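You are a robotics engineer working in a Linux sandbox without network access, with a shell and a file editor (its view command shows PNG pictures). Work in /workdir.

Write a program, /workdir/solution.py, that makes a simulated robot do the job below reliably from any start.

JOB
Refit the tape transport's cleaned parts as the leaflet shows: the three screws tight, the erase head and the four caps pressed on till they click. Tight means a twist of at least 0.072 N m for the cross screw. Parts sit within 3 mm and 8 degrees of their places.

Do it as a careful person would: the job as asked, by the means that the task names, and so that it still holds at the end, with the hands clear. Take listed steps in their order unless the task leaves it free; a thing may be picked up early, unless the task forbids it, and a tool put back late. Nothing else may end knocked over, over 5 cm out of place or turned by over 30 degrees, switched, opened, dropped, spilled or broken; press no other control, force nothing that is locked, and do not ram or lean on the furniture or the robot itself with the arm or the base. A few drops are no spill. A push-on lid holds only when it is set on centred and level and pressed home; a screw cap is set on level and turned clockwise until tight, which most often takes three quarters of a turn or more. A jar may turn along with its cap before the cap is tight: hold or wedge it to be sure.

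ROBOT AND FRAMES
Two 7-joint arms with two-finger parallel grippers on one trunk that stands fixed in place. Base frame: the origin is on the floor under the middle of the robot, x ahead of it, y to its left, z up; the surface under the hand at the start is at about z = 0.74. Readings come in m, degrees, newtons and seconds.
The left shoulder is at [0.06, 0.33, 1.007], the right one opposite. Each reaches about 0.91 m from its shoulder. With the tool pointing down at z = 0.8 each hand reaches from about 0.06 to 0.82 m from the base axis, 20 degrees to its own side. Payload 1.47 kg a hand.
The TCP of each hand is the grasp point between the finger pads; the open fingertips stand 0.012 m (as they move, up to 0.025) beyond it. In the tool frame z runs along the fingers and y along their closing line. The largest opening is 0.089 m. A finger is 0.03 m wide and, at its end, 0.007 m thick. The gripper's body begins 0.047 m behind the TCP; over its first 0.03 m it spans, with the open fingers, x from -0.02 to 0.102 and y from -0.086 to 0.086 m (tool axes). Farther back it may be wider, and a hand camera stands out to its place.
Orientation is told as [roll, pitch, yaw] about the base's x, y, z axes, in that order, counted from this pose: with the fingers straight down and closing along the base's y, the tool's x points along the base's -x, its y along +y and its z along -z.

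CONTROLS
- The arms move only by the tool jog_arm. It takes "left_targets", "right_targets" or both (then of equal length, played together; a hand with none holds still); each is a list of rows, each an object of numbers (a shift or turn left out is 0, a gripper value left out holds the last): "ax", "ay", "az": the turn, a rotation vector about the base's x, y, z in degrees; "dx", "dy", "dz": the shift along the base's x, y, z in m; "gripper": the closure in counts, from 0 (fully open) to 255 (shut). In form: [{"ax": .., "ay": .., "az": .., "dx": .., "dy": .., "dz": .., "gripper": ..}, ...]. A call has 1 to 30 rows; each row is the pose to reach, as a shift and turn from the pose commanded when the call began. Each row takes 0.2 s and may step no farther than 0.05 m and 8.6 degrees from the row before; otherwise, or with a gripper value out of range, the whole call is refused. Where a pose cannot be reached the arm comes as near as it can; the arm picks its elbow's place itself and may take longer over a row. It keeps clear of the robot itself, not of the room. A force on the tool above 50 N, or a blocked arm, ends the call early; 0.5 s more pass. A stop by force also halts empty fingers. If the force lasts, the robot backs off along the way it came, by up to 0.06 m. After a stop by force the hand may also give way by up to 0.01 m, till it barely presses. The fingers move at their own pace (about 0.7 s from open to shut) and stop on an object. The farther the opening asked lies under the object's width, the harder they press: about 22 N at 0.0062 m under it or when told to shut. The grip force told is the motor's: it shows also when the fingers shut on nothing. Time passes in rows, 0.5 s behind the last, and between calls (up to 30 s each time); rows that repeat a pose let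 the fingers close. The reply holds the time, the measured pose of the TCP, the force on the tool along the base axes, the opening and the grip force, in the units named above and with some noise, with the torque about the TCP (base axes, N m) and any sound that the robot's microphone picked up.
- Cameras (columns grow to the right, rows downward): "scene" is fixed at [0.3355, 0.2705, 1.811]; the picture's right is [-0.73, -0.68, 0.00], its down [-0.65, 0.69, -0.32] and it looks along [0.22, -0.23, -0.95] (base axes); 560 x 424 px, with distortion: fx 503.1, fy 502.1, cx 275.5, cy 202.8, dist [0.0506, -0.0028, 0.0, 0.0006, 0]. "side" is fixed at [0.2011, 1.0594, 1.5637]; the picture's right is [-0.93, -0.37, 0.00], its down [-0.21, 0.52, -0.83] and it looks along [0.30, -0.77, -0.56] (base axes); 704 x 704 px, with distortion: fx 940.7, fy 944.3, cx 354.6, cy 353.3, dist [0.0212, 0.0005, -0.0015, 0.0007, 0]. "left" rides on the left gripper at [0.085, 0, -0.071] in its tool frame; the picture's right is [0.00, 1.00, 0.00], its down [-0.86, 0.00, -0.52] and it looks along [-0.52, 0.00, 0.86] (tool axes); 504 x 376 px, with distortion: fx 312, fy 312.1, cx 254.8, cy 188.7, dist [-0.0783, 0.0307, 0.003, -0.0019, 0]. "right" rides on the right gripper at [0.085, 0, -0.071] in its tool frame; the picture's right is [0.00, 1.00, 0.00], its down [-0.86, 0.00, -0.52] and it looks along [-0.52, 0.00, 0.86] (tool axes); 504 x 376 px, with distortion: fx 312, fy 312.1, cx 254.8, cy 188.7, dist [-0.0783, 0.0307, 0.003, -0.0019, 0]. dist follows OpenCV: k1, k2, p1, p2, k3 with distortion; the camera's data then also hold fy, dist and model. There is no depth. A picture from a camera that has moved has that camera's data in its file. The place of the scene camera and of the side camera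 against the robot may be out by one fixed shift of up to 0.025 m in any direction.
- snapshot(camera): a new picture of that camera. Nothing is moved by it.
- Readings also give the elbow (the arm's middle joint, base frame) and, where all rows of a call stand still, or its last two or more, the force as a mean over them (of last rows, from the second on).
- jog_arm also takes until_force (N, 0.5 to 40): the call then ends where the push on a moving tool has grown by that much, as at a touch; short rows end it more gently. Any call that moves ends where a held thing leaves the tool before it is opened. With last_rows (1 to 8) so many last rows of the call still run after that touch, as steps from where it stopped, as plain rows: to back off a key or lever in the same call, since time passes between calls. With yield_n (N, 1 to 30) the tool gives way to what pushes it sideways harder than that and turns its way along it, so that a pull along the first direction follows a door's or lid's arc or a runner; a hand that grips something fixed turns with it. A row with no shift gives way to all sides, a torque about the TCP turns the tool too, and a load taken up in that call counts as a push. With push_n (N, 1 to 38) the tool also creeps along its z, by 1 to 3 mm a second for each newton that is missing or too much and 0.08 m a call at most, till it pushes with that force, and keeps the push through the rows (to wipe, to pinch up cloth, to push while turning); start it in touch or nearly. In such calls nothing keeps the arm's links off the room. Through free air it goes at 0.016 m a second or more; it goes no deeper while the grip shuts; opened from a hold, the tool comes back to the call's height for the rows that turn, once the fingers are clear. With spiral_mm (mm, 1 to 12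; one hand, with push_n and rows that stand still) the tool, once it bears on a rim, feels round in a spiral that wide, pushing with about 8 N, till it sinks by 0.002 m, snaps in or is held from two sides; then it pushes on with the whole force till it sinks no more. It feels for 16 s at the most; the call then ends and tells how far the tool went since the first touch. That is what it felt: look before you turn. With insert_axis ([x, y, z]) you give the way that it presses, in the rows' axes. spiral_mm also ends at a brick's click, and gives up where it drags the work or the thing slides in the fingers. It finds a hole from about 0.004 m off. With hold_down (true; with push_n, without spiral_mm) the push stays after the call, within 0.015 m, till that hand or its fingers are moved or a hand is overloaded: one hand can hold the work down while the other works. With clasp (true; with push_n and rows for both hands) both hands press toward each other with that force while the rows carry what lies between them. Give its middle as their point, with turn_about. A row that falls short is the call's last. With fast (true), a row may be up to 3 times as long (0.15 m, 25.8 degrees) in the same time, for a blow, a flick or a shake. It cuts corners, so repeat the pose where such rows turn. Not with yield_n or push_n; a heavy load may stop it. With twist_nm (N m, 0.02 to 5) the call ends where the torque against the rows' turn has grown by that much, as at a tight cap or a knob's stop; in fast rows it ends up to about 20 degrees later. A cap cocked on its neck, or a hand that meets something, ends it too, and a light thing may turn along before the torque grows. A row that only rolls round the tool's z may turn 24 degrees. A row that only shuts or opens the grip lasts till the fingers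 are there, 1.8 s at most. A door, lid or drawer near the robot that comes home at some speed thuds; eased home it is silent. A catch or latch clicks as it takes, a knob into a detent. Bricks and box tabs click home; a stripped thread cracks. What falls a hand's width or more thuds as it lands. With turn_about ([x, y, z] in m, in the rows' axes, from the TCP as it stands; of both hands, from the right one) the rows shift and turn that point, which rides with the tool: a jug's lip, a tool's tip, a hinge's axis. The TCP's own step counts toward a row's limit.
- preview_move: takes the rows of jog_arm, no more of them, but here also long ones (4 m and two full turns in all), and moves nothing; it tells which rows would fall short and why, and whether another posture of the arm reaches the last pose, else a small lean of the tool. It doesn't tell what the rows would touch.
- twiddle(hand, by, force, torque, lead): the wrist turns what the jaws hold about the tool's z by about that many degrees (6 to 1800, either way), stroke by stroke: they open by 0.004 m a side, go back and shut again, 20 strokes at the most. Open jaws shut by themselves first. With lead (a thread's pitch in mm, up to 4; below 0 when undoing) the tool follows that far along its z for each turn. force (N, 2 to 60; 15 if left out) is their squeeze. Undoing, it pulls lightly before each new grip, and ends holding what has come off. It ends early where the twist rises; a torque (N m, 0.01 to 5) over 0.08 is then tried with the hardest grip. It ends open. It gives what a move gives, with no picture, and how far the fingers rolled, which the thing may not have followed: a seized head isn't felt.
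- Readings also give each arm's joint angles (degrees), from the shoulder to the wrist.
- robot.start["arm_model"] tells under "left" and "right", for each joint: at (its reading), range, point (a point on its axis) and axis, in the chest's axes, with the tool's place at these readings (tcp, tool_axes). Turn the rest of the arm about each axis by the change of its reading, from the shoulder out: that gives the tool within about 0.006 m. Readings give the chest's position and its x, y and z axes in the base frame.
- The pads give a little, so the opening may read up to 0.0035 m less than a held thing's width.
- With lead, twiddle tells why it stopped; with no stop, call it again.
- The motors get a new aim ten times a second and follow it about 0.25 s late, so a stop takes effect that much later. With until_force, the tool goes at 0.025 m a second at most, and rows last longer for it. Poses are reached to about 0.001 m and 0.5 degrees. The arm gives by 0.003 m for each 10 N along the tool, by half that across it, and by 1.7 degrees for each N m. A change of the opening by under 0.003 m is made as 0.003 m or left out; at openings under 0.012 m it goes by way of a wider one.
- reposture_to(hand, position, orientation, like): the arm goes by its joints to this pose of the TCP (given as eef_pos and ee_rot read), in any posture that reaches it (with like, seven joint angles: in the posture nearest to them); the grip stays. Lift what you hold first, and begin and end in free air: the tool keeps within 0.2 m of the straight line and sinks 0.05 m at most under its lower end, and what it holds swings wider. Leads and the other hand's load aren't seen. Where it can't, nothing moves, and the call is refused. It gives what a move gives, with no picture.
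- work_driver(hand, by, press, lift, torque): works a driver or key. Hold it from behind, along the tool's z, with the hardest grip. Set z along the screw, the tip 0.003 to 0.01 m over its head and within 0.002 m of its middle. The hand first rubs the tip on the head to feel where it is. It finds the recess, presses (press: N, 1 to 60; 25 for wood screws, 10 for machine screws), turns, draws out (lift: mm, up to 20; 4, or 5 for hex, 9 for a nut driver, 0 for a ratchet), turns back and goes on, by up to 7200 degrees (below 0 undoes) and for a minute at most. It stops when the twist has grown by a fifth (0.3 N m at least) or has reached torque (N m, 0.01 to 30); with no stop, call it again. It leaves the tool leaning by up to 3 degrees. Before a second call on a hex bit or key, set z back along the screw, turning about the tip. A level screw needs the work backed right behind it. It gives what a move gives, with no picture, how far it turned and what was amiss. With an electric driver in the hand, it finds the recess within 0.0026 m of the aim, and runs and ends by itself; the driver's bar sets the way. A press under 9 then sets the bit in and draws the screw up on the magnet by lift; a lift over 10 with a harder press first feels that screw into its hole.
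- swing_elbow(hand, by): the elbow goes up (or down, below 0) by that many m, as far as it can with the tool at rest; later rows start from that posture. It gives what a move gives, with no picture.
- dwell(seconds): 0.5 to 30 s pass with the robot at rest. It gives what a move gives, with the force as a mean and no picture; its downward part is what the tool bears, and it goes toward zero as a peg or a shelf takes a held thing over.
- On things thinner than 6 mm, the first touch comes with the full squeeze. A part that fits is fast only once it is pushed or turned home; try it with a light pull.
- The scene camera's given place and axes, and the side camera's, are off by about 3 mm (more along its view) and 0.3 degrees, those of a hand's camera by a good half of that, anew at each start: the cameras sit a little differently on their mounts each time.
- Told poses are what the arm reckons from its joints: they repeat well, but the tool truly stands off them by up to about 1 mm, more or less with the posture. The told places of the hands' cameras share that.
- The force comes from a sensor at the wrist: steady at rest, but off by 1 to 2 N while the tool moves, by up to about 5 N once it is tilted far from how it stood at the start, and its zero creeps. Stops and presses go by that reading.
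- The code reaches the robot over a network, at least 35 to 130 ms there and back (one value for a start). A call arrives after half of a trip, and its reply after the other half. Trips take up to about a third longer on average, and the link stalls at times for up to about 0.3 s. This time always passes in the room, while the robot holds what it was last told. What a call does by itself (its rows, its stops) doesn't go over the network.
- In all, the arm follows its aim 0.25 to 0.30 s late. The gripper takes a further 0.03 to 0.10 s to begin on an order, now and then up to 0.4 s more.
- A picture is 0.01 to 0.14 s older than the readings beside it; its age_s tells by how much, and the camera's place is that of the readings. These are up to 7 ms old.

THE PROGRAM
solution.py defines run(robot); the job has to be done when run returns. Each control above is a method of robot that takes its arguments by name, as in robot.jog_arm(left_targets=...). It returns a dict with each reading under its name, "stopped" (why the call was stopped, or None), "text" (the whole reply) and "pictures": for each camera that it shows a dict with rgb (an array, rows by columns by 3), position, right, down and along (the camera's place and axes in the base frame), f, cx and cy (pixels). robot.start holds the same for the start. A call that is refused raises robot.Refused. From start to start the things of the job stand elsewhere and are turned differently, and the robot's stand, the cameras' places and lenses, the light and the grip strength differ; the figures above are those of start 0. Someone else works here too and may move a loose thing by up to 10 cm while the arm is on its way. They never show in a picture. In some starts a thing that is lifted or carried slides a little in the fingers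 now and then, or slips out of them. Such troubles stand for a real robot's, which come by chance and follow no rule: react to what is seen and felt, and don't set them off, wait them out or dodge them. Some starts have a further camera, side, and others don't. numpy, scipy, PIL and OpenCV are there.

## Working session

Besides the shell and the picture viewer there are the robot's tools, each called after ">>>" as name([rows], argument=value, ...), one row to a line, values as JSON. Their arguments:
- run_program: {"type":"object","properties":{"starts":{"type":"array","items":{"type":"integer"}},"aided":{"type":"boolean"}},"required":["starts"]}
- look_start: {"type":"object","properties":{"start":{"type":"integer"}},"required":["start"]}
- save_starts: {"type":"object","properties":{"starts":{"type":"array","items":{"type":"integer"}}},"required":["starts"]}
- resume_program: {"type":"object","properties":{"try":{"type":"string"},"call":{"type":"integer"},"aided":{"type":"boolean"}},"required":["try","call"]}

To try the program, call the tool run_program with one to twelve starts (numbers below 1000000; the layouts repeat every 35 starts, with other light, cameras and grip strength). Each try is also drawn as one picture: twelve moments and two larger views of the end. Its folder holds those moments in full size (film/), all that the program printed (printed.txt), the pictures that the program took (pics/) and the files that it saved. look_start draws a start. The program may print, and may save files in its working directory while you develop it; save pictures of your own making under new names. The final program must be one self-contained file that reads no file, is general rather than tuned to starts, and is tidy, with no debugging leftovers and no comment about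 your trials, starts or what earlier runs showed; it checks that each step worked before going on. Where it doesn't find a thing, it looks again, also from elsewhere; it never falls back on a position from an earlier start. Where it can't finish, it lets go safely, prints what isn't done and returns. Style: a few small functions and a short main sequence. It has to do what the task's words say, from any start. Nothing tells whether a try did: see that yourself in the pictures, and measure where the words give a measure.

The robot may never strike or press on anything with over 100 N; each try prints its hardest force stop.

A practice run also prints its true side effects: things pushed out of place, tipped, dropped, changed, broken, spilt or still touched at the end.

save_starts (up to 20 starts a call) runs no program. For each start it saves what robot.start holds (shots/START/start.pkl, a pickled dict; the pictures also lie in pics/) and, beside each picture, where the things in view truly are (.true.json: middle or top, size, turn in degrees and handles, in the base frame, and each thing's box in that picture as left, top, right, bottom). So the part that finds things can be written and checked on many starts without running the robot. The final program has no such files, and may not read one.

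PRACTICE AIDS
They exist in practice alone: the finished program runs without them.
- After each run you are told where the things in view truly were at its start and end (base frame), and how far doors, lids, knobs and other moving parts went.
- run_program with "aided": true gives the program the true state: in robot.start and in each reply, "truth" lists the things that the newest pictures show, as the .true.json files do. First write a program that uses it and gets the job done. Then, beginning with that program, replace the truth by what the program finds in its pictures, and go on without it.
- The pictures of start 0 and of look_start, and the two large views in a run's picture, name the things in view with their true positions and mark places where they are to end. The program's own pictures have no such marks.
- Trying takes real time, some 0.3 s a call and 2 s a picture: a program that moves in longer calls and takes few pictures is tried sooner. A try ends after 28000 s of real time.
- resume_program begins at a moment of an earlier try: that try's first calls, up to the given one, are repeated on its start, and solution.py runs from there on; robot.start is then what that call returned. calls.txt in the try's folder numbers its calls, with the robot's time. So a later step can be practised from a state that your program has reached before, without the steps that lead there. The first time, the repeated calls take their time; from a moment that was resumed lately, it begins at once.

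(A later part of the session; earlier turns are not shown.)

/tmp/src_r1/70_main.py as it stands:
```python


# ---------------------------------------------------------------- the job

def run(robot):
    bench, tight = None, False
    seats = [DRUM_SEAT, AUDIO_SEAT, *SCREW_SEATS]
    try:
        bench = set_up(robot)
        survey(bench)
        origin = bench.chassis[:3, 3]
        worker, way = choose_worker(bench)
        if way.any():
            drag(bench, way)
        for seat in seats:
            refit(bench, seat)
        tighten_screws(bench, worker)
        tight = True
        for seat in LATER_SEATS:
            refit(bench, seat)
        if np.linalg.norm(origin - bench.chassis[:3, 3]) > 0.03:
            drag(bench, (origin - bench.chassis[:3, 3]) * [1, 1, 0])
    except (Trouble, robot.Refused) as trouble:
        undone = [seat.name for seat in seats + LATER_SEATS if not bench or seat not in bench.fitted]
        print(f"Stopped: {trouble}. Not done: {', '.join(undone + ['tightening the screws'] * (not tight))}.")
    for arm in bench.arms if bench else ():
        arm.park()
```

```bash
cd /workdir; cat src/30_arm.py
```

```text
# ---------------------------------------------------------------- arms

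DOWN = turn(Y, 180)
FULL = 0.0888


def facing(yaw, tilt=0):
    """The tool pointing down with its camera toward a compass direction; a tilt turns the camera's side up."""
    return turn(Z, yaw + 180) @ turn(Y, tilt) @ DOWN


def swing(a, b, axis):
    """Degrees from one direction to another about an axis."""
    return np.degrees(np.arctan2(dot(np.cross(a, b), axis), dot(a, b)))


def apart(a, b):
    """How far two poses differ: the shift, with the turn counted at 0.1 m from its axis."""
    return np.linalg.norm(difference(a, b) * [1, 1, 1, 0.1, 0.1, 0.1])


def between(start, goal, step=0.045):
    """Evenly spaced poses after the start, up to the goal."""
    way = difference(start, goal)
    count = int(np.ceil(max(np.linalg.norm(way[:3]) / step, np.degrees(np.linalg.norm(way[3:])) / 8, 1)))
    return [moved(start, way * (i + 1) / count) for i in range(count)]


def row_of(numbers):
    return dict(zip(("dx", "dy", "dz", "ax", "ay", "az"), map(float, [*numbers[:3], *np.degrees(numbers[3:])])))


def body_points(opening):
    """Points all over the gripper's body, its camera and the wrist."""
    return np.vstack([points for shape in (palm(opening), WRIST) for points in (shape.edge_points, shape.skin_points)])


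class Arm:
    """One arm with its hand and camera. What it holds is a Thing with a pose in the tool's frame."""

    def __init__(self, robot, side):
        self.robot, self.side, self.reply = robot, side, robot.start
        self.sign = 1 if side == "left" else -1
        shoulder = robot.start["arm_model"][side]["point"][0]
        self.shoulder = robot.start["chest position"] + np.dot(shoulder, robot.start["chest axes"])
        self.parking = at(550, 450 * self.sign, 1030) @ facing(0)
        self.aim, self.mount = self.pose, CAMERA
        self.bench = self.other = self.held = None

    def read(self, name):
        return np.array(self.reply[f"{self.side}_{name}"])

    @property
    def pose(self):
        roll, pitch, yaw = self.read("ee_rot")
        return shift(self.read("eef_pos")) @ turn(Z, yaw) @ turn(Y, pitch) @ turn(X, roll) @ DOWN

    @property
    def width(self):
        return round(float(self.read("width")), 4)

    def bearing(self, point):
        return swing(X, (point - self.shoulder) * [1, 1, 0], Z)

    def joints(self, poses):
        """Joint angles that give tool poses with the elbow straight up, and how far the arm is stretched."""
        upper, lower, z = 0.2977, 0.3512, poses[..., :3, 2]
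        hub = poses[..., :3, 3] - 0.2468 * z - self.shoulder
        forearm = unit(hub * [1, 1, 0])
        for _ in range(8):
            lever = unit(forearm - z * dot(forearm, z)[..., None])
            wrist = hub - 0.076 * lever
            out, span = unit(wrist * [1, 1, 0]), np.linalg.norm(wrist, axis=-1)
            slope, excess = np.arccos(wrist[..., 2] / span), (upper ** 2 - lower ** 2) / span
            lift = slope - np.arccos(np.clip((span + excess) / (2 * upper), -1, 1)) - 0.1773
            dip = slope + np.arccos(np.clip((span - excess) / (2 * lower), -1, 1)) + 0.2225
            forearm = out * np.sin(dip)[..., None] + Z * np.cos(dip)[..., None]
        angles = [swing(X, out, Z), np.degrees(lift), 0 * lift, np.degrees(dip - lift),
                  swing(np.cross(Z, out), np.cross(lever, z), forearm), angle(forearm, z), swing(lever, poses[..., :3, 0], z)]
        return np.stack(angles, -1) * np.where(np.arange(7) % 2, 1, -self.sign), span

    def effort(self, poses, margin=0.4):
        """A cost for each tool pose; endless at full stretch, by the other arm, or with a straight or wound-up wrist."""
        angles, span = self.joints(poses)
        _, _, _, _, twist, bend, roll = np.moveaxis(abs(angles), -1, 0)
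        side = np.minimum(self.sign * poses[..., 1, 3], self.sign * (poses[..., 1, 3] - 0.25 * poses[..., 1, 2]))
        room = np.min([(0.645 - span) / 0.005, (span - 0.25) / 0.005, (140 - twist) / 30, (bend - 12) / 6,
                       (170 - roll) / 10, (side + 0.25) / 0.02], axis=0)
        return np.where(room > margin, 4 / (abs(room) + 0.1) - 0.8 + (twist / 120) ** 2 + (roll / 170) ** 2, np.inf)

    def above(self, poses, height):
        """Poses lifted to a height where they lie lower, and drawn in a little where the arm would not reach so far."""
        poses, rise = poses.copy(), np.maximum(height - poses[..., 2, 3], 0)
        poses[..., 2, 3] += rise
        excess = np.clip(self.joints(poses)[1] - 0.638, 0, rise / 6)
        poses[..., :3, 3] -= excess[..., None] * unit((poses[..., :3, 3] - self.shoulder) * [1, 1, 0])
        return poses

    def call(self, control, **arguments):
        self.reply = getattr(self.robot, control)(**arguments)
        if self.bench and any(sound in self.reply["text"].partition("heard:")[2] for sound in ("click", "snap")):
            self.bench.clicked = True
        return self.reply["stopped"]

    def jog(self, poses, opening=None, **options):
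        """Moves through poses; gives why it stopped early, if it did."""
        grip = {} if opening is None else {"gripper": int(round(np.clip(255 * (1 - opening / FULL), 0, 255)))}
        for batch in (poses[first:first + 30] for first in range(0, len(poses), 30)):
            rows = [row_of(difference(self.aim, pose)) | grip for pose in batch]
            stopped = self.call("jog_arm", **{f"{self.side}_targets": rows}, **options)
            if not options and not stopped and apart(self.pose, batch[-1]) > 0.012:
                stopped = "it fell short"
            if stopped:
                way = unit(difference(self.aim, batch[-1])[:3])
                self.aim = shift(way * (way @ difference(self.aim, self.pose)[:3])) @ self.aim if options else self.pose
                return stopped
            self.aim = batch[-1]
        return None

    def move(self, poses, opening=None):
        stopped = self.jog(poses, opening)
        if stopped and not self.reply["stopped"] and apart(self.pose, poses[-1]) < 0.03:
            stopped = self.jog(between(self.aim, poses[-1]) + [poses[-1]], opening)
        if stopped:
            raise Trouble(f"the {self.side} arm stopped: {stopped}")

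    def go(self, goal, opening=None, step=0.02):
        """Goes straight through free air and comes to rest at the goal."""
        self.move(between(self.aim, goal, step) + [goal] * 2, opening)
        for waited in (False, True, True):
            if apart(self.pose, goal) > 0.002:
                self.aim = self.pose if waited else self.aim
                self.move(between(self.aim, goal) + [goal] * 2)

    def touch(self, goal, force, step=0.001):
        """Goes straight toward the goal till it meets that force; tells whether it did."""
        return bool(self.jog(between(self.aim, goal, step) + [goal], until_force=force))

    def grip(self, opening):
        """Sets the fingers, after taking off any load under which the arm has given way."""
        if apart(self.pose, self.aim) > 0.002 and np.linalg.norm(self.read("contact_force")) > 2.5:
            self.move([self.pose] * 2)
        self.move([self.aim] * 2, opening)

    def align(self, goal, point=np.zeros(3), tolerance=0.0004):
        """Comes down to a pose again and again, as each arrival errs anew, till a point on the tool is over its place."""
        errors = []
        for _ in range(7):
            self.move(between(self.aim, raised(goal, 3), 0.01) + [goal] * 2)
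            errors.append((apply(self.pose, point) - apply(goal, point)) * [1, 1, 0])
            if np.linalg.norm(errors[-1]) < tolerance:
                return
            if len(errors) % 2 == 0:
                self.aim = shift(0.6 * np.mean(errors[-2:], axis=0)) @ self.aim

    def sweep(self, start, goal, winding):
        """Poses from one to another that tilt and roll the tool evenly, with so many extra turns."""
        ends = []
        for pose in (start, goal):
            tilt, bearing = Rotation.align_vectors([pose[:3, 2]], [-Z])[0], self.bearing(pose[:3, 3])
            roll = (swing(X, tilt.inv().apply(pose[:3, 0]), Z) - bearing + 180) % 360 - 180
            ends.append(np.r_[pose[:3, 3], tilt.as_rotvec(degrees=True), bearing + roll + 360 * winding * len(ends)])
        way = ends[1] - ends[0]
        count = int(np.ceil(max(np.linalg.norm(way[:3]) / 0.045, (np.linalg.norm(way[3:6]) + abs(way[6])) / 8, 1)))
        return [shift(step[:3]) @ turn(step[3:6], 1) @ facing(step[6]) for step in np.linspace(*ends, count + 1)[1:]]

    def route(self, goal, opening):
        """Poses that lead up, across and down to a goal, clear of all that stands on the table."""
        ground, points = self.bench.relief().widened(10), [fingers(opening).feet, body_points(opening)]
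        points = np.vstack(points + ([apply(self.held.pose, self.held.shape.feet)] if self.held else []))
        for detour, level, winding in itertools.product((0, 1), np.arange(0.8, 1.1, 0.025), (0, 1, -1)):
            start, end = self.above(self.aim, level), self.above(goal, level)
            middle = shift([0.52, (start[1, 3] + end[1, 3]) / 2, max(level, 0.9)]) @ facing(0)
            across = self.sweep(start, middle, 0) + self.sweep(middle, end, winding) if detour else self.sweep(start, end, winding)
            poses = np.array([start] + across)
            smooth = abs(np.diff(self.joints(poses)[0], axis=0)).max() < 30 and np.isfinite(self.effort(poses[1:], 0)).all()
            if smooth and ground.clearance(apply(poses, points)).min() > 0.012:
                up = between(self.aim, start, 0.03) + [start] if start[2, 3] > self.aim[2, 3] else []
                return up + across + [end] * bool(end[2, 3] > goal[2, 3])
        raise Trouble(f"the {self.side} arm has no free way")

    def travel(self, goal, opening=None):
        """Goes to a pose anywhere over the table, once the other arm is out of the way."""
        if not self.other.held and goal is not self.parking:
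            self.other.park()
        poses = self.route(goal, max(self.width, opening or 0))
        for stretch in np.array_split(poses, 1 + len(poses) // 10):
            self.move(list(stretch), opening)
            self.raise_elbow()
        self.go(goal, step=0.03)

    def raise_elbow(self):
        """Brings the elbow back up once it has wandered aside, the sooner on the side of the wall."""
        lean = self.read("joint angles")[2]
        if abs(lean) > 45 or (lean > 15 and self.side == "right"):
            self.call("swing_elbow", hand=self.side, by=0.2)

    def park(self):
        if apart(self.aim, self.parking) > 0.02:
            self.travel(self.parking)

    def reposture(self, goal):
        """Goes to a pose by the joints, ending with the elbow straight up."""
        orientation = Rotation.from_matrix((goal @ DOWN)[:3, :3]).as_euler("xyz", degrees=True)
        stopped = self.call("reposture_to", hand=self.side, position=goal[:3, 3].tolist(),
                            orientation=orientation.tolist(), like=self.joints(goal)[0].tolist())
        self.aim = self.pose if stopped else goal

    def look(self):
        """A view through the hand's camera; the arm is to be at rest."""
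        picture = self.robot.snapshot(camera=self.side)["pictures"][self.side]
        return View(picture, self.pose @ self.mount, [(fingers(self.width), self.pose), (palm(FULL), self.pose)])

    def calibrate(self):
        """Measures how the camera sits on the hand, by the open fingers in its picture; gives that view."""
        view = self.look()
        view.screens, screens = [], view.screens
        steps = itertools.product((0, -2.5, 2.5), (0, -2.5, 2.5), (0, -3, 3, -6, 6))
        guesses = [shift(view.pose[:3, :3] @ step * MM) @ self.pose for step in steps]
        hand, agreement = best_fit(fingers(self.width), guesses, [view], leeway(3, 0.2), (4, 3, 2, 1.5, 1, 1, 1), 1)
        if agreement.mean() < 0.25:
            raise Trouble(f"the {self.side} camera does not show the fingers")
        self.mount = inverse(hand) @ view.pose
        view.pose, view.screens = self.pose @ self.mount, screens
        return view
```

```bash
cd /workdir; cat src/60_driver.py; cat src/70_main.py
```

```text
# ---------------------------------------------------------------- the screwdriver

RAILS = at(-90.7, -380.3, 6.6) @ turn(Z, 90.25) @ turn(Y, 86.9)
HANDLE_WIDTH, DRIVING_REACH, HOVER, STROKE, TIGHT = 0.0315, 0.673, 18, 190, 0.12


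def across_handle(station):
    """The driver in a hand that holds it from the side, so many mm from its tip."""
    return at(station, 0, 15) @ turn(Y, -90)


def end_meeting(sign):
    """A handover between a hand that holds the driver from the side and one behind it: tool poses and holds by arm."""
    beside, behind = at(480, 30 * sign, 970) @ turn(X, -30 * sign) @ facing(90 * sign), at(0, 0, 178) @ DOWN @ turn(Z, 90 * sign)
    return {sign: (beside, across_handle(125)), -sign: (beside @ across_handle(125) @ inverse(behind), behind)}


def side_meeting():
    """A handover between two hands that face each other across the handle."""
    right = at(450, 0, 970) @ turn(X, 90) @ facing(0)
    return {-1: (right, across_handle(170)), 1: (right @ at(45, 0, 30) @ turn(X, 180), across_handle(125))}


def meetings_for(worker):
    """The handovers that take the driver from the right hand, which lifts it, into a hold from behind."""
    return [end_meeting(-1)] if worker.sign > 0 else [side_meeting(), end_meeting(1)]


def sight_driver(arm, views):
    """Corrects how the driver sits in the hand, by its blade. Only from behind does its tip show, which tells the pitch."""
    guess, views = arm.held.pose, [copy.copy(view) for view in views]
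    for view in views:
        view.pose, view.screens = arm.mount, [(fingers(arm.width), np.eye(4)), (HANDLE, guess @ at(0, 0, 2))]
    pitches = range(-4, 5) if guess[2, 3] > 0.1 else [0]
    guesses = [turn(np.cross(guess[:3, 2], Y), skew) @ turn(Y, pitch) @ guess for skew in (0, -1.5, 1.5, -3, 3) for pitch in pitches]
    slack = leeway((0.3, 0.3, 0.05), 0, guess) + leeway(0, (1, 0.2 * len(pitches), 1), lever=apply(guess, BLADE.middle))
    pose, agreement = best_fit(BLADE, guesses, views, slack, favour=1)
    if agreement.mean() < 0.2:
        raise Trouble("the screwdriver does not sit in the fingers as it was taken")
    arm.held.pose = pose


def hand_over(bench, meeting, step):
    """Passes the driver to the other hand, a step on or back in the chain of handovers."""
    giver = next(arm for arm in bench.arms if arm.held)
    taker, (station, hold), (target, new_hold) = giver.other, meeting[giver.sign], meeting[-giver.sign]
    giver.travel(station @ hold @ inverse(giver.held.pose))
    sight_driver(giver, [giver.look()])
    target = giver.pose @ giver.held.pose @ inverse(station @ hold) @ target
    taker.travel(target @ at(0, 0, -70), 0.05)
    try:
        if taker.touch(target, 5, 0.005):
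            raise Trouble("the hand met the screwdriver too early")
        take(taker, Thing(SCREWDRIVER, new_hold), HANDLE_WIDTH, "screwdriver")
        giver.held, bench.handovers = None, bench.handovers + step
        giver.grip(0.05)
    finally:
        free = giver if taker.held else taker
        free.go(free.aim @ at(0, 0, -70))
        free.park()


def pass_driver(bench, meetings, count):
    """Passes the driver on or back till so many of the handovers lie behind it."""
    while step := int(np.sign(count - bench.handovers)):
        hand_over(bench, meetings[bench.handovers + min(step, 0)], step)


def fetch_driver(bench, hold):
    driver, bench.handovers = locate(bench, SCREWDRIVER), 0
    pick(driver, bench.arms[1], driver.pose @ inverse(hold), Thing(SCREWDRIVER, hold), HANDLE_WIDTH, 0.046)


def stow_driver(bench):
    """Lays the driver between its rails."""
    arm, home = bench.arms[1], bench.mat @ RAILS
    arm.travel(raised(home @ inverse(arm.held.pose), 60))
    sight_driver(arm, [arm.look()])
    lay_down(arm, home)


def stroke_poses(arm, point):
    """The tool's poses in a clockwise stroke with the driver's tip at a point, leaning no more than the arm's reach asks."""
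    blade, outward = shift(arm.held.pose[:3, 3]), unit((point - arm.shoulder) * [1, 1, 0])
    blade[:3, :3] = Rotation.align_vectors([-arm.held.pose[:3, 2]], [Z])[0].as_matrix()
    rolls = np.array([facing(arm.bearing(point) - roll) for roll in np.linspace(-STROKE / 2, STROKE / 2, 24)])
    for lean in range(15):
        tools = shift(point) @ turn(np.cross(outward, Z), lean) @ rolls @ inverse(blade)
        if np.isfinite(arm.effort(raised(tools, HOVER))).all():
            return tools
    raise Trouble("a screw is out of reach")


def aim_driver(arm, spot):
    """Brings the driver over a spot of the chassis and sights both anew; gives that spot in the base frame."""
    bench, views = arm.bench, [arm.look()]
    arm.travel(raised(stroke_poses(arm, apply(bench.chassis, spot))[0], HOVER))
    views.append(arm.look())
    sight_driver(arm, views)
    sight_chassis(bench, views[1:], [(DRIVER, arm.pose @ arm.held.pose)])
    return apply(bench.chassis, spot)


def gauge(arm):
    """Measures how far the driver's tip stands out, by a light touch on the plate of the chassis."""
    spot = aim_driver(arm, np.array([22, 28, 30]) * MM) - 0.03 * Z
    tool = stroke_poses(arm, spot)[0]
    arm.move(between(arm.aim, raised(tool, 18), 0.02))
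    if not arm.touch(raised(tool, -15), 3, 0.002):
        raise Trouble("the screwdriver's tip meets nothing")
    arm.held.pose = shift(Z * (apply(arm.pose, arm.held.pose[:3, 3]) - spot)[2]) @ arm.held.pose
    arm.go(raised(tool, 30 + HOVER))


def stroke(arm, head):
    """Sets the driver on a screw and turns it clockwise; tells whether the twist stopped it with the screw right down."""
    tools, tip = stroke_poses(arm, head), arm.held.pose[:3, 3]
    arm.align(raised(tools[0], 2.5), tip, 0.0009)
    arm.touch(raised(tools[0], -9), 4)
    log("touch", (apply(arm.pose, tip) - head) / MM)  # dev
    spin, inward = np.radians(STROKE) * tools[0][:3, :3] @ -arm.held.pose[:3, 2], 0.002 * (giving_way(arm, head) + Z)
    rows = [row_of(np.r_[(tool - tools[0])[:3, 3] + min(6 * share, 1) * inward, share * spin])
            for tool, share in zip(tools, np.linspace(0, 1, len(tools)))]
    stopped = arm.call("jog_arm", **{f"{arm.side}_targets": rows[1:]}, push_n=10, twist_nm=TIGHT)
    depth = (head - apply(arm.pose, tip))[2] / MM
    log("end", (apply(arm.pose, tip) - head) / MM, "rolled", (swing(arm.pose[:3, 0], tools[0][:3, 0], Z) + 30) % 360 - 30)  # dev
    draw_out(arm, head)
    return "torque" in (stopped or "") and 4 < depth < 6.8


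def draw_out(arm, head):
    """Lifts the driver clear of a screw."""
    arm.aim = arm.pose
    arm.go(raised(arm.aim, HOVER + (head - apply(arm.aim, arm.held.pose[:3, 3]))[2] / MM), step=0.012)


def work(arm, head):
    """Leaves a screw to the robot's own driving, which feels for the recess; tells whether it came tight."""
    arm.align(raised(stroke_poses(arm, head)[0], 3), arm.held.pose[:3, 3], 0.0009)
    try:
        stopped = arm.call("work_driver", hand=arm.side, by=270, press=12, lift=4, torque=TIGHT)
    except arm.robot.Refused:
        stopped = arm.call("dwell", seconds=0.5)
    draw_out(arm, head)
    return "twist has grown" in (stopped or "")


def tighten(arm, seat):
    """Drives a screw that stands in its hole till the twist shows that it is tight."""
    head = apply(seat.pose, 0.0193 * Z)
    for strokes in (11, 6):
        gauge(arm)
        if any(drive(arm, aim_driver(arm, head)) for drive in [stroke] * strokes + [work] * 2):
            return
    raise Trouble(f"the {seat.name} does not come tight")


def tighten_screws(bench, worker):
    """Fetches the driver, tightens the screws and puts it back."""
    slack, meetings, last = [seat for seat in SCREW_SEATS if seat in bench.fitted], meetings_for(worker), None
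    for tries_left in range(ATTEMPTS, -1, -1):
        try:
            if not any(arm.held for arm in bench.arms):
                fetch_driver(bench, meetings[0][-1][1])
            while slack and tries_left > 1:
                pass_driver(bench, meetings, len(meetings))
                tighten(worker, slack[0])
                slack.pop(0)
            pass_driver(bench, meetings, 0)
            stow_driver(bench)
        except Trouble as trouble:
            last = trouble
            back_off(bench)
        else:
            if not slack:
                return
            break
    raise Trouble(last)


# ---------------------------------------------------------------- moving the chassis

def in_the_way(bench, points, shifts, margins):
    """For each shift of the chassis, which points it would come nearer to than their margins."""
    places = apply(inverse(bench.chassis), points - shifts[:, None, None] * np.linspace(0, 1, 12)[:, None, None])
    gaps = (abs(places[..., :2]) - [0.12, 0.085]).max(-1)
    return gaps.min(1) < np.minimum(margins, gaps[:, 0] - MM)


def crowded_parts(bench, shifts):
    middles = np.reshape([apply(part.pose, part.shape.middle) for part in bench.loose], (-1, 3))
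    return in_the_way(bench, middles, shifts, [min(part.shape.radius, 0.03) + 0.015 for part in bench.loose])


def choose_worker(bench):
    """The arm that is to drive the screws, and the shift of the chassis that brings them into its reach."""
    holes = apply(bench.chassis, [seat.pose[:3, 3] for seat in SCREW_SEATS])
    shifts = np.array([[x, y, 0] for x in range(-150, 1, 5) for y in range(-150, 151, 5)]) * MM
    lengths = np.linalg.norm(shifts, axis=1)
    spans = np.array([np.linalg.norm((holes + shifts[:, None] - arm.shoulder)[..., :2], axis=2).max(1) for arm in bench.arms])
    cost = (lengths > 0) + lengths / 0.03 + (np.maximum(spans - DRIVING_REACH, 0) / 0.015) ** 2
    cost += 50 * in_the_way(bench, apply(bench.mat, HOLDERS.corners[::5]), shifts, 0.015).any(1)
    cost += crowded_parts(bench, shifts) @ [6 if part.kind is THRUST_WASHER else 1.5 for part in bench.loose]
    side, best = cheapest(cost + [[0], [0.3]], "screws")
    return bench.arms[side], shifts[best]


def clear_way(bench, way):
    """Sets aside the parts that a shift of the chassis would push."""
    taken = [(CHASSIS, shift(share * way) @ bench.chassis) for share in (0.5, 1)]
    for _ in range(8):
        part = next(itertools.compress(bench.loose, crowded_parts(bench, way[None])[0]), None)
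        if part is None:
            return
        set_aside(bench, part, taken)
    raise Trouble("parts keep lying in the way of the chassis")


def drag(bench, way):
    """Slides the chassis over the mat by its drum."""
    for _ in range(3):
        goal, spot = bench.chassis[:3, 3] + way, apply(bench.chassis, at(-20, 42, 2.5)[:3, 3])
        clear_way(bench, way)
        sight_chassis(bench, close_look(bench, spot))
        tools = nose_down(apply(bench.chassis, at(-20, 42, 2.5)[:3, 3]), 0.0575)
        cost = Room(bench).strain(tools, 0.07) + [arm.effort(arm.above(shift(way) @ tools, 0.875), 1) for arm in bench.arms]
        side, best = cheapest(cost + abs(tools[:, :3, 0] @ unit(way)), "chassis")
        arm, tool = bench.arms[side], tools[best]
        arm.travel(raised(tool, 40), 0.07)
        arm.touch(tool, 5, 0.004)
        take(arm, None, 0.0575, "drum")
        arm.touch(shift(way + 0.013 * unit(way)) @ tool, 38, 0.004)
        bench.chassis = shift((arm.pose - tool)[:3, 3] * [1, 1, 0]) @ bench.chassis
        arm.grip(0.07)
        lift(arm, 40)
        survey(bench)
        way = (goal - bench.chassis[:3, 3]) * [1, 1, 0]
        if np.linalg.norm(way) < 0.012:
            return
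    raise Trouble("the chassis does not slide")


def bring_into_reach(bench):
    """Slides the chassis to where an arm can drive its screws, if need be; gives that arm."""
    worker, way = choose_worker(bench)
    if np.linalg.norm(way) > 0.008:
        drag(bench, way)
    return worker


def put_back(bench, origin):
    way = (origin - bench.chassis[:3, 3]) * [1, 1, 0]
    if np.linalg.norm(way) > 0.04:
        drag(bench, way)


# ---------------------------------------------------------------- the job

def steps_of(bench):
    """The job in the leaflet's order, as (name, action)."""
    def fitting(*seats):
        return [(seat.name, functools.partial(refit, bench, seat)) for seat in seats]

    origin = bench.chassis[:3, 3]
    return [("bringing the chassis into reach", lambda: bring_into_reach(bench)),
            *fitting(DRUM_SEAT, AUDIO_SEAT, *SCREW_SEATS),
            ("tightening the screws", lambda: tighten_screws(bench, bring_into_reach(bench))),
            *fitting(*LATER_SEATS),
            ("putting the chassis back", lambda: put_back(bench, origin))]


def run(robot):
    bench, steps = None, [("the whole job", None)]
    try:
        bench = set_up(robot)
        survey(bench)
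        steps = steps_of(bench)
        while steps:
            steps[0][1]()
            steps.pop(0)
    except (Trouble, robot.Refused) as trouble:
        print(f"Stopped, as {trouble}. Not done: {', '.join(name for name, _ in steps)}.")
    for action in (lambda: recover(bench), *(arm.park for arm in bench.arms)) if bench else ():
        with contextlib.suppress(Trouble, robot.Refused):
            action()
```

```bash
cd /workdir; cat src/40_plan.py; cat src/50_skills.py
```

```text
# ---------------------------------------------------------------- choosing how to hold and carry

OPEN_BY, RELEASE_BY = 0.009, 0.005
WASHER_PERCHES = np.array([at(-11, 190, 7), at(-11, 250, 7), at(84.5, -352, 9)])


class Room:
    """Tells how well a hand fits in among the things on the table."""

    def __init__(self, bench, but=None):
        self.arms, self.mat, self.relief = bench.arms, bench.mat, bench.relief(but)
        self.snug, self.ample, self.wide = (self.relief.widened(radius) for radius in (1, 3, 9))

    def crowding(self, tools, openings):
        """A cost for how near the hand comes to things; endless where it would touch them."""
        jaws = np.vstack([fingers(opening).edge_points for opening in openings])
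        jaws = apply(np.float32(tools), np.float32(jaws[jaws[:, 2] > jaws[:, 2].max() - 0.03][::3]))
        cost = np.where(self.relief.clearance(jaws) < -0.0005, np.inf, 0)
        left = np.isfinite(cost)
        jaws, body = jaws[left], apply(np.float32(tools[left]), np.float32(body_points(max(openings))))
        cost[left] = (np.where(self.snug.clearance(body) < 0.001, np.inf, 0) + 3 * (self.wide.clearance(body) < 0.003)
                      + 8 * (self.ample.clearance(body) < 0.001) + 8 * (self.snug.clearance(jaws) < -0.0005)
                      + np.clip(0.5 - self.ample.clearance(jaws) / 0.002, 0, 2))
        return cost

    def strain(self, tools, *openings):
        """For each arm, a cost for each tool pose with the fingers at these openings; endless where it cannot be taken."""
        size, tools = tools.shape[:-2], tools.reshape(-1, 4, 4)
        tilt, skew = angle(tools[:, :3, 2], -Z), abs(angle(tools[:, :3, 1], Z) - 90)
        cost, left = np.full((2, len(tools)), np.inf), (tilt < 68) & (skew < 25)
        for row, arm in zip(cost, self.arms):
            row[left] = (arm.effort(tools[left]) + arm.effort(arm.above(tools[left], 0.875))) / 2
        left = np.flatnonzero(np.isfinite(cost).any(0))
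        for batch in np.array_split(left, 1 + len(left) // 500):
            cost[:, batch] += (tilt[batch] / 45) ** 2 + (skew[batch] / 10) ** 2 + self.crowding(tools[batch], openings)
        return cost.reshape(2, *size)

    def holding(self, kind, pose, spare):
        """The cost of holding a part at a pose and opening the fingers by so much: by arm, turn and grip."""
        grips, widths, _ = kind.grips
        tools = (pose @ kind.turns)[:, None] @ inverse(grips)
        cost = np.empty((2, *tools.shape[:2]))
        for width in np.unique(widths):
            cost[..., widths == width] = self.strain(tools[:, widths == width], width, width + spare)
        return cost

    def resting_places(self, kind, near, rests=(), taken=()):
        """Poses in which a part can be laid down on free ground: near a point, and where both arms reach."""
        grid, ground = ground_grid(0.01, 0.0).reshape(-1, 3), self.relief.plus(taken)
        if kind is THRUST_WASHER:
            return [pose for pose in self.mat @ WASHER_PERCHES if ground.clearance(pose[None, :3, 3]) > -MM]
        level = ground.widened(40).under(grid) - ground.widened(-25).under(grid) < 0.001
        grid = grid[level & (ground.under(grid) < MAT_TOP + MM) & (grid[:, 0] > 0.4) & (grid[:, 0] < 0.72)]
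        anchors = near[:2], (0.5, 0), (0.55, 0.2), (0.55, -0.2)
        spots = np.unique([grid[np.linalg.norm(grid[:, :2] - anchor, axis=1).argmin(), :2] for anchor in anchors], axis=0)
        return [laid(kind.shape, rest, np.array([[*spot, yaw, 0, 0]]), ground)[0]
                for spot in spots for rest in rests or kind.rests for yaw in kind.yaws(rest, 60)]


def cheapest(cost, what):
    if not np.isfinite(cost.min()):
        raise OutOfReach(f"no hand can get at the {what}")
    return np.unravel_index(cost.argmin(), cost.shape)


Move = collections.namedtuple("Move", "arm tool held width opening stop turn")


def plan(bench, part, goals, whim):
    """The next move of a part toward a goal (a seat, or a pose on the table).

    It goes by way of other stops if one grip won't do, or if it leans on something and so cannot be taken exactly."""
    kind, room = part.kind, Room(bench, part)
    leaning = kind.leaning(part.pose) and bool(part.middle[2] < PLATE_TOP)
    grips, widths, own = kind.grips
    own = own + whim * bench.chance.random(len(own))

    def holding(stop):
        if isinstance(stop, Seat):
            return room.holding(kind, raised(bench.home(stop), stop.drop), RELEASE_BY) + (stop not in goals[:1])
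        return room.holding(kind, stop, OPEN_BY) + 4 * kind.leaning(stop)

    spares = OPEN_BY, OPEN_BY / 2
    starts = np.array([room.holding(kind, part.pose, spare) + 2 * i for i, spare in enumerate(spares)])
    start, stops, ends = starts.min((0, 2)), list(goals), [holding(goal) for goal in goals]
    if leaning or (start + np.min(ends, (0, 2)) + own).min() > 10:
        stops += room.resting_places(kind, part.middle, kind.rests + [part.pose] * leaning)
        stops += [seat for seat in SCREW_SEATS[1:] + WASHER_SEATS if seat.kind is kind and seat not in bench.fitted]
        ends += [holding(stop) for stop in stops[len(goals):]]
    least = np.min(ends, 2)
    legs = np.array([(one + least + own).min((1, 2)) + 3 for one in least])
    to_go = np.where(np.arange(len(stops)) < len(goals), 0, np.inf)
    for _ in range(2):
        to_go = np.minimum(to_go, (legs + to_go).min(1))
    if leaning:
        to_go = np.minimum(to_go + [8 * isinstance(stop, Seat) for stop in stops], 20)
    stop, side, grip = cheapest(start + least + own + to_go[:, None, None], kind.name)
    spare, first_turn = cheapest(starts[:, side, :, grip], kind.name)
    return Move(bench.arms[side], part.pose @ kind.turns[first_turn] @ inverse(grips[grip]), Thing(kind, grips[grip]),
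                widths[grip], widths[grip] + spares[spare], stops[stop], kind.turns[ends[stop][side, :, grip].argmin()])


def nose_down(point, opening):
    """Tool poses, upright and tilted, that have the fingers' lowest point at a given one."""
    return np.array([shift(point) @ at(0, 0, 3.9) @ facing(yaw, tilt) @ at(12 * np.sign(tilt), 0, 3.9 - fingertip(opening) / MM)
                     for tilt in (0, 15, 30, 45) for yaw in range(0, 360, 15)])


def change_of_hands(bench):
    """A cost for bringing in an arm that is parked."""
    return np.array([[float(apart(arm.aim, arm.parking) < 0.02)] for arm in bench.arms])


# ---------------------------------------------------------------- looking around

def set_up(robot):
    """Brings both arms to an easy posture, measures their cameras and finds the mat."""
    arms, views = (Arm(robot, "left"), Arm(robot, "right")), []
    for arm in arms:
        arm.reposture(at(560, 330 * arm.sign, 1030) @ facing(0))
        arm.go(arm.aim, FULL)
        views.append(arm.calibrate())
        arm.go(arm.parking, step=0.045)
    bench = Bench(find_mat(views), arms)
    for arm, other in zip(arms, arms[::-1]):
        arm.bench, arm.other = bench, other
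    return bench


def survey(bench):
    """Looks the whole table over, from slightly other places each time, and notes what lies where."""
    views, stray = [], bench.chance.uniform(-15, 15, 2)
    for arm in sorted(bench.arms, key=lambda arm: apart(arm.aim, arm.parking) < 0.02):
        for x, z, tilt, stations in ((-45, 182, 0, (400, 240, 80)), (80, 165, 22, (80, 240, 400))):
            for y in stations:
                pose = bench.mat @ at(x + stray[0], y * arm.sign + stray[1], z) @ facing(0, tilt)
                while not np.isfinite(arm.effort(pose, 1)):
                    pose = shift((arm.parking - pose)[:3, 3] * [0.05, 0.05, 0]) @ pose
                arm.travel(pose, FULL)
                views.append(arm.look())
    bench.mat = fit_mat(bench.mat, views)
    take_stock(bench, views)


def close_look(bench, spot, whim=0.5):
    """Two views of a spot from close by; the whim is how much chance has a say in their choice."""
    choices = np.array(list(itertools.product((0.145, 0.17, 0.2, 0.24), (20, 0, 38, 55), range(0, 360, 20))))
    middles = np.array([shift(spot) @ facing(yaw, tilt) @ shift(-CAMERA[:3, 3] - distance * CAMERA[:3, 2])
                        for distance, tilt, yaw in choices])
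    pairs, room = middles[:, None] @ np.array([at(0, -40, 0), at(0, 40, 0)]), Room(bench)
    rays = spot + unit(apply(pairs, CAMERA[:3, 3]) - spot)[:, :, None] * np.linspace(0.02, 0.07, 12)[:, None]
    cost = (room.strain(raised(pairs, -12), FULL).max(2) + change_of_hands(bench) + 3 * (room.relief.clearance(rays) < 0).sum(1)
            + choices[:, 0] / 0.02 + abs(choices[:, 1] - 20) / 15 + whim * bench.chance.random(len(choices))
            + [angle(middles[:, :3, 0], arm.aim[:3, 0]) / 90 for arm in bench.arms])
    side, best = cheapest(cost, "place to be looked at")
    arm, views = bench.arms[side], []
    for pose in sorted(pairs[best], key=lambda pose: apart(pose, arm.aim)):
        arm.travel(pose, FULL)
        views.append(arm.look())
    return views


def inspect(bench, kind, spot):
    """Looks closely for a part at a spot; what is seen replaces what was noted there."""
    seen = [(view, bench.evidence(view)) for view in close_look(bench, spot)]
    bench.loose = [thing for thing in bench.loose if thing.kind is not kind or np.linalg.norm(thing.middle - spot) > 0.006]
    for (view, odds), (shape, pose) in itertools.product(seen, bench.others()):
        blank_out(odds, view, shape.solids, pose)
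    part = recognise(kind, spot, seen, bench.relief().widened(-1), True)
    bench.loose += [part] if part else []
    return part


def locate(bench, kind):
    """A loose part of a kind, seen from close by just now."""
    for _ in range(3):
        for spot in bench.chance.permutation([thing.middle for thing in bench.loose if thing.kind is kind]):
            if part := inspect(bench, kind, spot):
                return part
        while bench.hints.get(kind):
            if part := inspect(bench, kind, bench.hints[kind].pop(0)):
                return part
        survey(bench)
    raise Trouble(f"no {kind.name} is to be seen")


def sight_chassis(bench, views, screens=(), base=None):
    """Corrects the place of the chassis, and of one part on it, by views in which more things stand in the way."""
    for view in views:
        view.screens += list(screens)
    plain = [copy.copy(view) for view in views]
    for view in plain:
        view.screens = view.screens + bench.assembly()[1:]
    pose, agreement = best_fit(CHASSIS, around(bench.chassis, 2), plain, leeway((2, 2, 0.3), (0.05, 0.05, 1)), (4, 3, 2, 1.5, 1, 0.8))
    if agreement.mean() < 0.25:
        raise Trouble("the chassis is not where it was")
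    bench.chassis = pose
    if base:
        part = bench.fitted[base]
        part.pose = inverse(pose) @ fit(part.shape, pose @ part.pose, views, leeway((0.4, 0.4, 0.02), (0.02, 0.02, 2)), (2, 1.5, 1, 0.8))[0]


def sight_load(arm, view):
    """How the held part sits in the hand, as a view shows it; its distance from the camera is taken as known."""
    guess, closing = arm.pose @ arm.held.pose, arm.pose[:3, 1]
    ray, pivot = unit(apply(guess, arm.held.shape.middle) - view.eye), shift(apply(arm.pose, fingertip(arm.width) * Z * 0.8))
    axes = np.array([np.cross(closing, ray), closing, ray])
    guesses = around(guess, 2.5, axes[:1]) + [pivot @ turn(closing, pitch) @ inverse(pivot) @ guess for pitch in (-12, 12)]
    slack = leeway((1, 0.5, 0.06), 0, axes.T) + leeway(0, (0.5, 2, 1), arm.pose)
    pose, agreement = best_fit(arm.held.shape, guesses, [view], slack, (3, 2, 1.5, 1, 1, 0.8))
    if agreement.mean() < 0.2:
        raise Trouble(f"the {arm.held.kind.name} does not sit in the fingers as it was taken")
    return inverse(arm.pose) @ pose


# ---------------------------------------------------------------- handling

ATTEMPTS, PUSHES = 7, (16, 26, 36)


def take(arm, held, width, name):
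    """Shuts the fingers on a part of known width."""
    arm.grip(0)
    if abs(arm.width - width) > max(0.12 * width + 0.0003, 0.0013):
        arm.grip(max(width, arm.width) + OPEN_BY)
        raise Trouble(f"the fingers did not find the {name}")
    arm.held = held


def let_go(arm):
    arm.held = None
    arm.grip(max(arm.width + RELEASE_BY, 0.013))


def lift(arm, millimetres):
    arm.move(between(arm.aim, raised(arm.aim, millimetres), 0.012))


def pick(part, arm, tool, held, width, opening):
    arm.travel(raised(tool, 36), opening)
    if not arm.touch(raised(tool, 4), 5, 0.004):
        arm.touch(raised(tool, -0.7), 3)
    error = (inverse(arm.pose) @ tool)[:3, 3]
    if np.linalg.norm(error) > 0.0025:
        raise Trouble(f"the fingers met something beside the {part.kind.name}")
    take(arm, Thing(part.kind, shift(error * [1, 0, 1]) @ held.pose), width, part.kind.name)
    arm.bench.loose.remove(part)
    lift(arm, 36)


def lay_down(arm, pose):
    """Sets the held part down at a pose."""
    tool, kind = pose @ inverse(arm.held.pose), arm.held.kind
    arm.travel(raised(tool, 14))
    arm.touch(raised(tool, -3), 4, 0.002)
    let_go(arm)
    arm.bench.loose.append(Thing(kind, kind.levelled(pose)))
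    lift(arm, 30)


def feel_in(arm, tool, seat):
    """Lowers the held part onto its seat; where it lands on the rim, tries the likeliest place not yet tried."""
    foot, across, rim = arm.held.pose[:3, 3], unit(tool[:3, 1] * [1, 1, 0]), seat.entry
    places = arm.bench.chance.standard_t(5, (500, 2)) * MM @ [1.1 * np.cross(across, Z), 0.6 * across]
    neighbours = np.linalg.norm(places[:, None] - places, axis=2) < seat.play * MM
    odds, goal = np.ones(len(places)), tool
    for _ in range(14):
        arm.align(raised(goal, rim + 2.5), foot)
        mouth = raised(goal, seat.entry - 4)
        arm.jog(between(arm.aim, mouth, MM) + between(mouth, raised(goal, seat.drop - seat.force / 2), 2 * MM), until_force=seat.force)
        error = apply(arm.pose, foot) - apply(tool, foot)
        log("probe", error)  # dev
        if error[2] / MM < seat.entry - seat.lead or arm.bench.clicked:
            return
        rim = np.clip(error[2] / MM, rim, seat.entry + 6)
        odds[np.linalg.norm((places - error)[:, :2], axis=1) < seat.play * MM] *= 0.2
        goal = shift(places[(neighbours @ odds).argmax()]) @ tool
    raise Trouble(f"the {seat.name} does not go in")


def giving_way(arm, point):
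    """Where to aim for a straight push down at a point: a little inward, as the arm gives outward."""
    lever = point - arm.shoulder
    return lever * [1, 1, 0] * lever[2] / dot(lever[:2], lever[:2]) - Z


def push_home(arm):
    """Pushes straight down, harder and harder, till a click is heard."""
    way = giving_way(arm, arm.pose[:3, 3])
    for force in PUSHES:
        if not arm.bench.clicked:
            arm.touch(shift(way * (force + 14) * MM) @ arm.aim, force, 0.002)


def insert(arm, seat, symmetry):
    """Puts the held part over its post or into its hole."""
    bench = arm.bench
    for approach in (arm.travel, arm.go):
        approach(raised(bench.home(seat) @ symmetry @ inverse(arm.held.pose), seat.entry + 9))
        view, before = arm.look(), arm.held.pose
        arm.held.pose = sight_load(arm, view)
        sight_chassis(bench, [view], [(arm.held.shape, arm.pose @ arm.held.pose)], seat.base)
        if apart(arm.held.pose, before) < 0.007:
            break
    bench.clicked = False
    feel_in(arm, bench.home(seat) @ symmetry @ inverse(arm.held.pose), seat)
    swivel = (bench.chassis @ seat.pose - bench.home(seat))[:3, 3] * [1, 1, 0]
    if np.linalg.norm(swivel) > 0.0009:
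        arm.touch(shift(swivel + 0.6 * MM * unit(swivel)) @ arm.aim, 4)
    if seat.clicks:
        push_home(arm)
    let_go(arm)
    lift(arm, 24)


def press(bench, seat):
    """Presses on a part with the shut fingers."""
    tools = nose_down(apply(bench.home(seat), seat.kind.shape.corners[:, 2].max() * Z), 0)
    turning = [angle(tools[:, :3, 0], arm.aim[:3, 0]) / 90 for arm in bench.arms]
    side, best = cheapest(Room(bench).strain(raised(tools, -1), 0) + change_of_hands(bench) + turning, seat.name)
    arm, tool = bench.arms[side], tools[best]
    arm.travel(raised(tool, seat.entry + 8))
    arm.grip(0)
    arm.touch(tool, 5, 0.002)
    push_home(arm)
    arm.go(raised(tool, 24), step=0.012)


def sight_seat(bench, seat):
    """The pose of the part that was put on a seat."""
    shape, play = seat.kind.shape, 2 if seat.base else 0.3
    for whim in (0.5, 5):
        views = close_look(bench, apply(bench.home(seat), shape.middle), whim)
        sight_chassis(bench, views, base=seat.base)
        for view in views:
            view.screens += [(part.shape, bench.chassis @ part.pose) for other, part in bench.fitted.items() if other is not seat]
        guesses = [raised(bench.home(seat), height) for height in np.arange(0, 1 if seat.base else seat.entry, 3)]
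        slack = leeway((0.6, 0.6, 0.6 if seat.base else 2), (play, play, 3))
        pose, agreement = best_fit(shape, guesses, views, slack, (3, 2, 1.5, 1, 1, 0.8)[bool(seat.base):])
        if agreement.mean() > 0.32:
            return pose
    raise Trouble(f"the {seat.name} is not on its seat")


def back_off(bench):
    """After a trouble: lifts the hands, and notes whether they have lost what they held."""
    for arm in bench.arms:
        arm.raise_elbow()
        if arm.aim[2, 3] < 0.87:
            arm.go(arm.above(arm.aim, 0.87), step=0.012)
        if arm.width < 0.002:
            arm.held = None


def recover(bench):
    """After a trouble: backs off, and lays down what is held."""
    back_off(bench)
    for arm in bench.arms:
        if arm.held:
            room, kind = Room(bench), arm.held.kind
            places = room.resting_places(kind, arm.aim[:3, 3], kind.rests + [facing(0) @ arm.held.pose])
            poses = np.array(places)[:, None] @ kind.turns
            cost = room.strain(raised(poses @ inverse(arm.held.pose), 2), arm.width + RELEASE_BY)[bench.arms.index(arm)]
            lay_down(arm, poses[cheapest(cost + [[9 * kind.leaning(place)] for place in places], "table")])


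def carry(bench, part, goals, whim):
    """Makes one move of a part toward a goal; gives the stop that it came to."""
    move = plan(bench, part, goals, whim)
    pick(part, *move[:5])
    if isinstance(move.stop, Seat):
        insert(move.arm, move.stop, move.turn)
    else:
        lay_down(move.arm, move.stop @ move.turn)
    return move.stop


def set_aside(bench, part, taken):
    """Moves a loose part to free ground, clear of some more (shape, pose)."""
    if part := inspect(bench, part.kind, part.middle):
        carry(bench, part, Room(bench, part).resting_places(part.kind, part.middle, taken=taken), 0)


def make_room(bench, part):
    """Sets aside the nearest neighbour of a part that no hand can get at."""
    gaps = {other: np.linalg.norm(other.middle - part.middle) - other.shape.radius for other in bench.loose
            if other is not part and other.kind.holds}
    if gaps and min(gaps.values()) < 0.04:
        set_aside(bench, min(gaps, key=gaps.get), [(HEAD_DRUM.shape, shift(part.middle))])


def bring(bench, part, seat, whim):
    """Carries a part to its seat, changing grips on the way if need be; one that stands on its head is tipped over first."""
    kind = seat.kind
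    for _ in range(5):
        goals = [seat]
        if (part.pose @ kind.turns)[:, 2, 2].max() < -0.9:
            slants = [turn(Y, slant) @ turn(Z, yaw) for slant in (97.5, 112.5) for yaw in (0, 90)[:1 + (kind.fold < 3)]]
            goals = Room(bench, part).resting_places(kind, part.middle, slants)
        try:
            stop = carry(bench, part, goals, whim)
        except OutOfReach:
            make_room(bench, part)
            raise
        if stop is seat:
            return
        if isinstance(stop, Seat):
            bench.loose.append(part := Thing(kind, sight_seat(bench, stop)))
        else:
            part = inspect(bench, kind, bench.loose[-1].middle) or locate(bench, kind)
    raise Trouble(f"the {kind.name} cannot be turned the right way up")


def misfit(bench, seat, tolerance):
    """Checks a part that was put on its seat, pressing it till it clicks if it should; gives it back if it sits wrong."""
    bench.fitted[seat] = part = Thing(seat.kind, seat.pose)
    for tries_left in range(2 * seat.clicks, -1, -1):
        if seat.clicks and bench.clicked:
            return None
        pose = sight_seat(bench, seat)
        if tries_left:
            press(bench, seat)
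    marks = part.shape.middle + np.outer([-0.017, 0.017] if seat.kind.fold < 3 else [0], X)
    errors = (apply(pose, marks) - apply(bench.home(seat), marks)) / MM
    height, aside = errors[:, 2].mean(), np.hypot(*errors[:, :2].T).max()
    log("height", height, "aside", aside)  # dev
    if height < 1.8 and aside < (tolerance if seat.kind.fold < 3 else 2):
        part.pose = inverse(bench.chassis) @ raised(pose, -height)
        return None
    del bench.fitted[seat]
    bench.loose.append(Thing(seat.kind, seat.kind.levelled(pose)))
    return bench.loose[-1]


def refit(bench, seat):
    """Fits one part, with new tries where something goes wrong."""
    part, last = None, f"the {seat.name} sits askew"
    for attempt in range(ATTEMPTS):
        try:
            bring(bench, part or locate(bench, seat.kind), seat, attempt / 2)
            if not (part := misfit(bench, seat, 0.8 + 0.2 * attempt)):
                return
        except Trouble as trouble:
            bench.fitted.pop(seat, None)
            part, last = None, trouble
            recover(bench)
            if attempt % 2 or bench.missing(seat.kind):
                survey(bench)
    raise Trouble(last)
```

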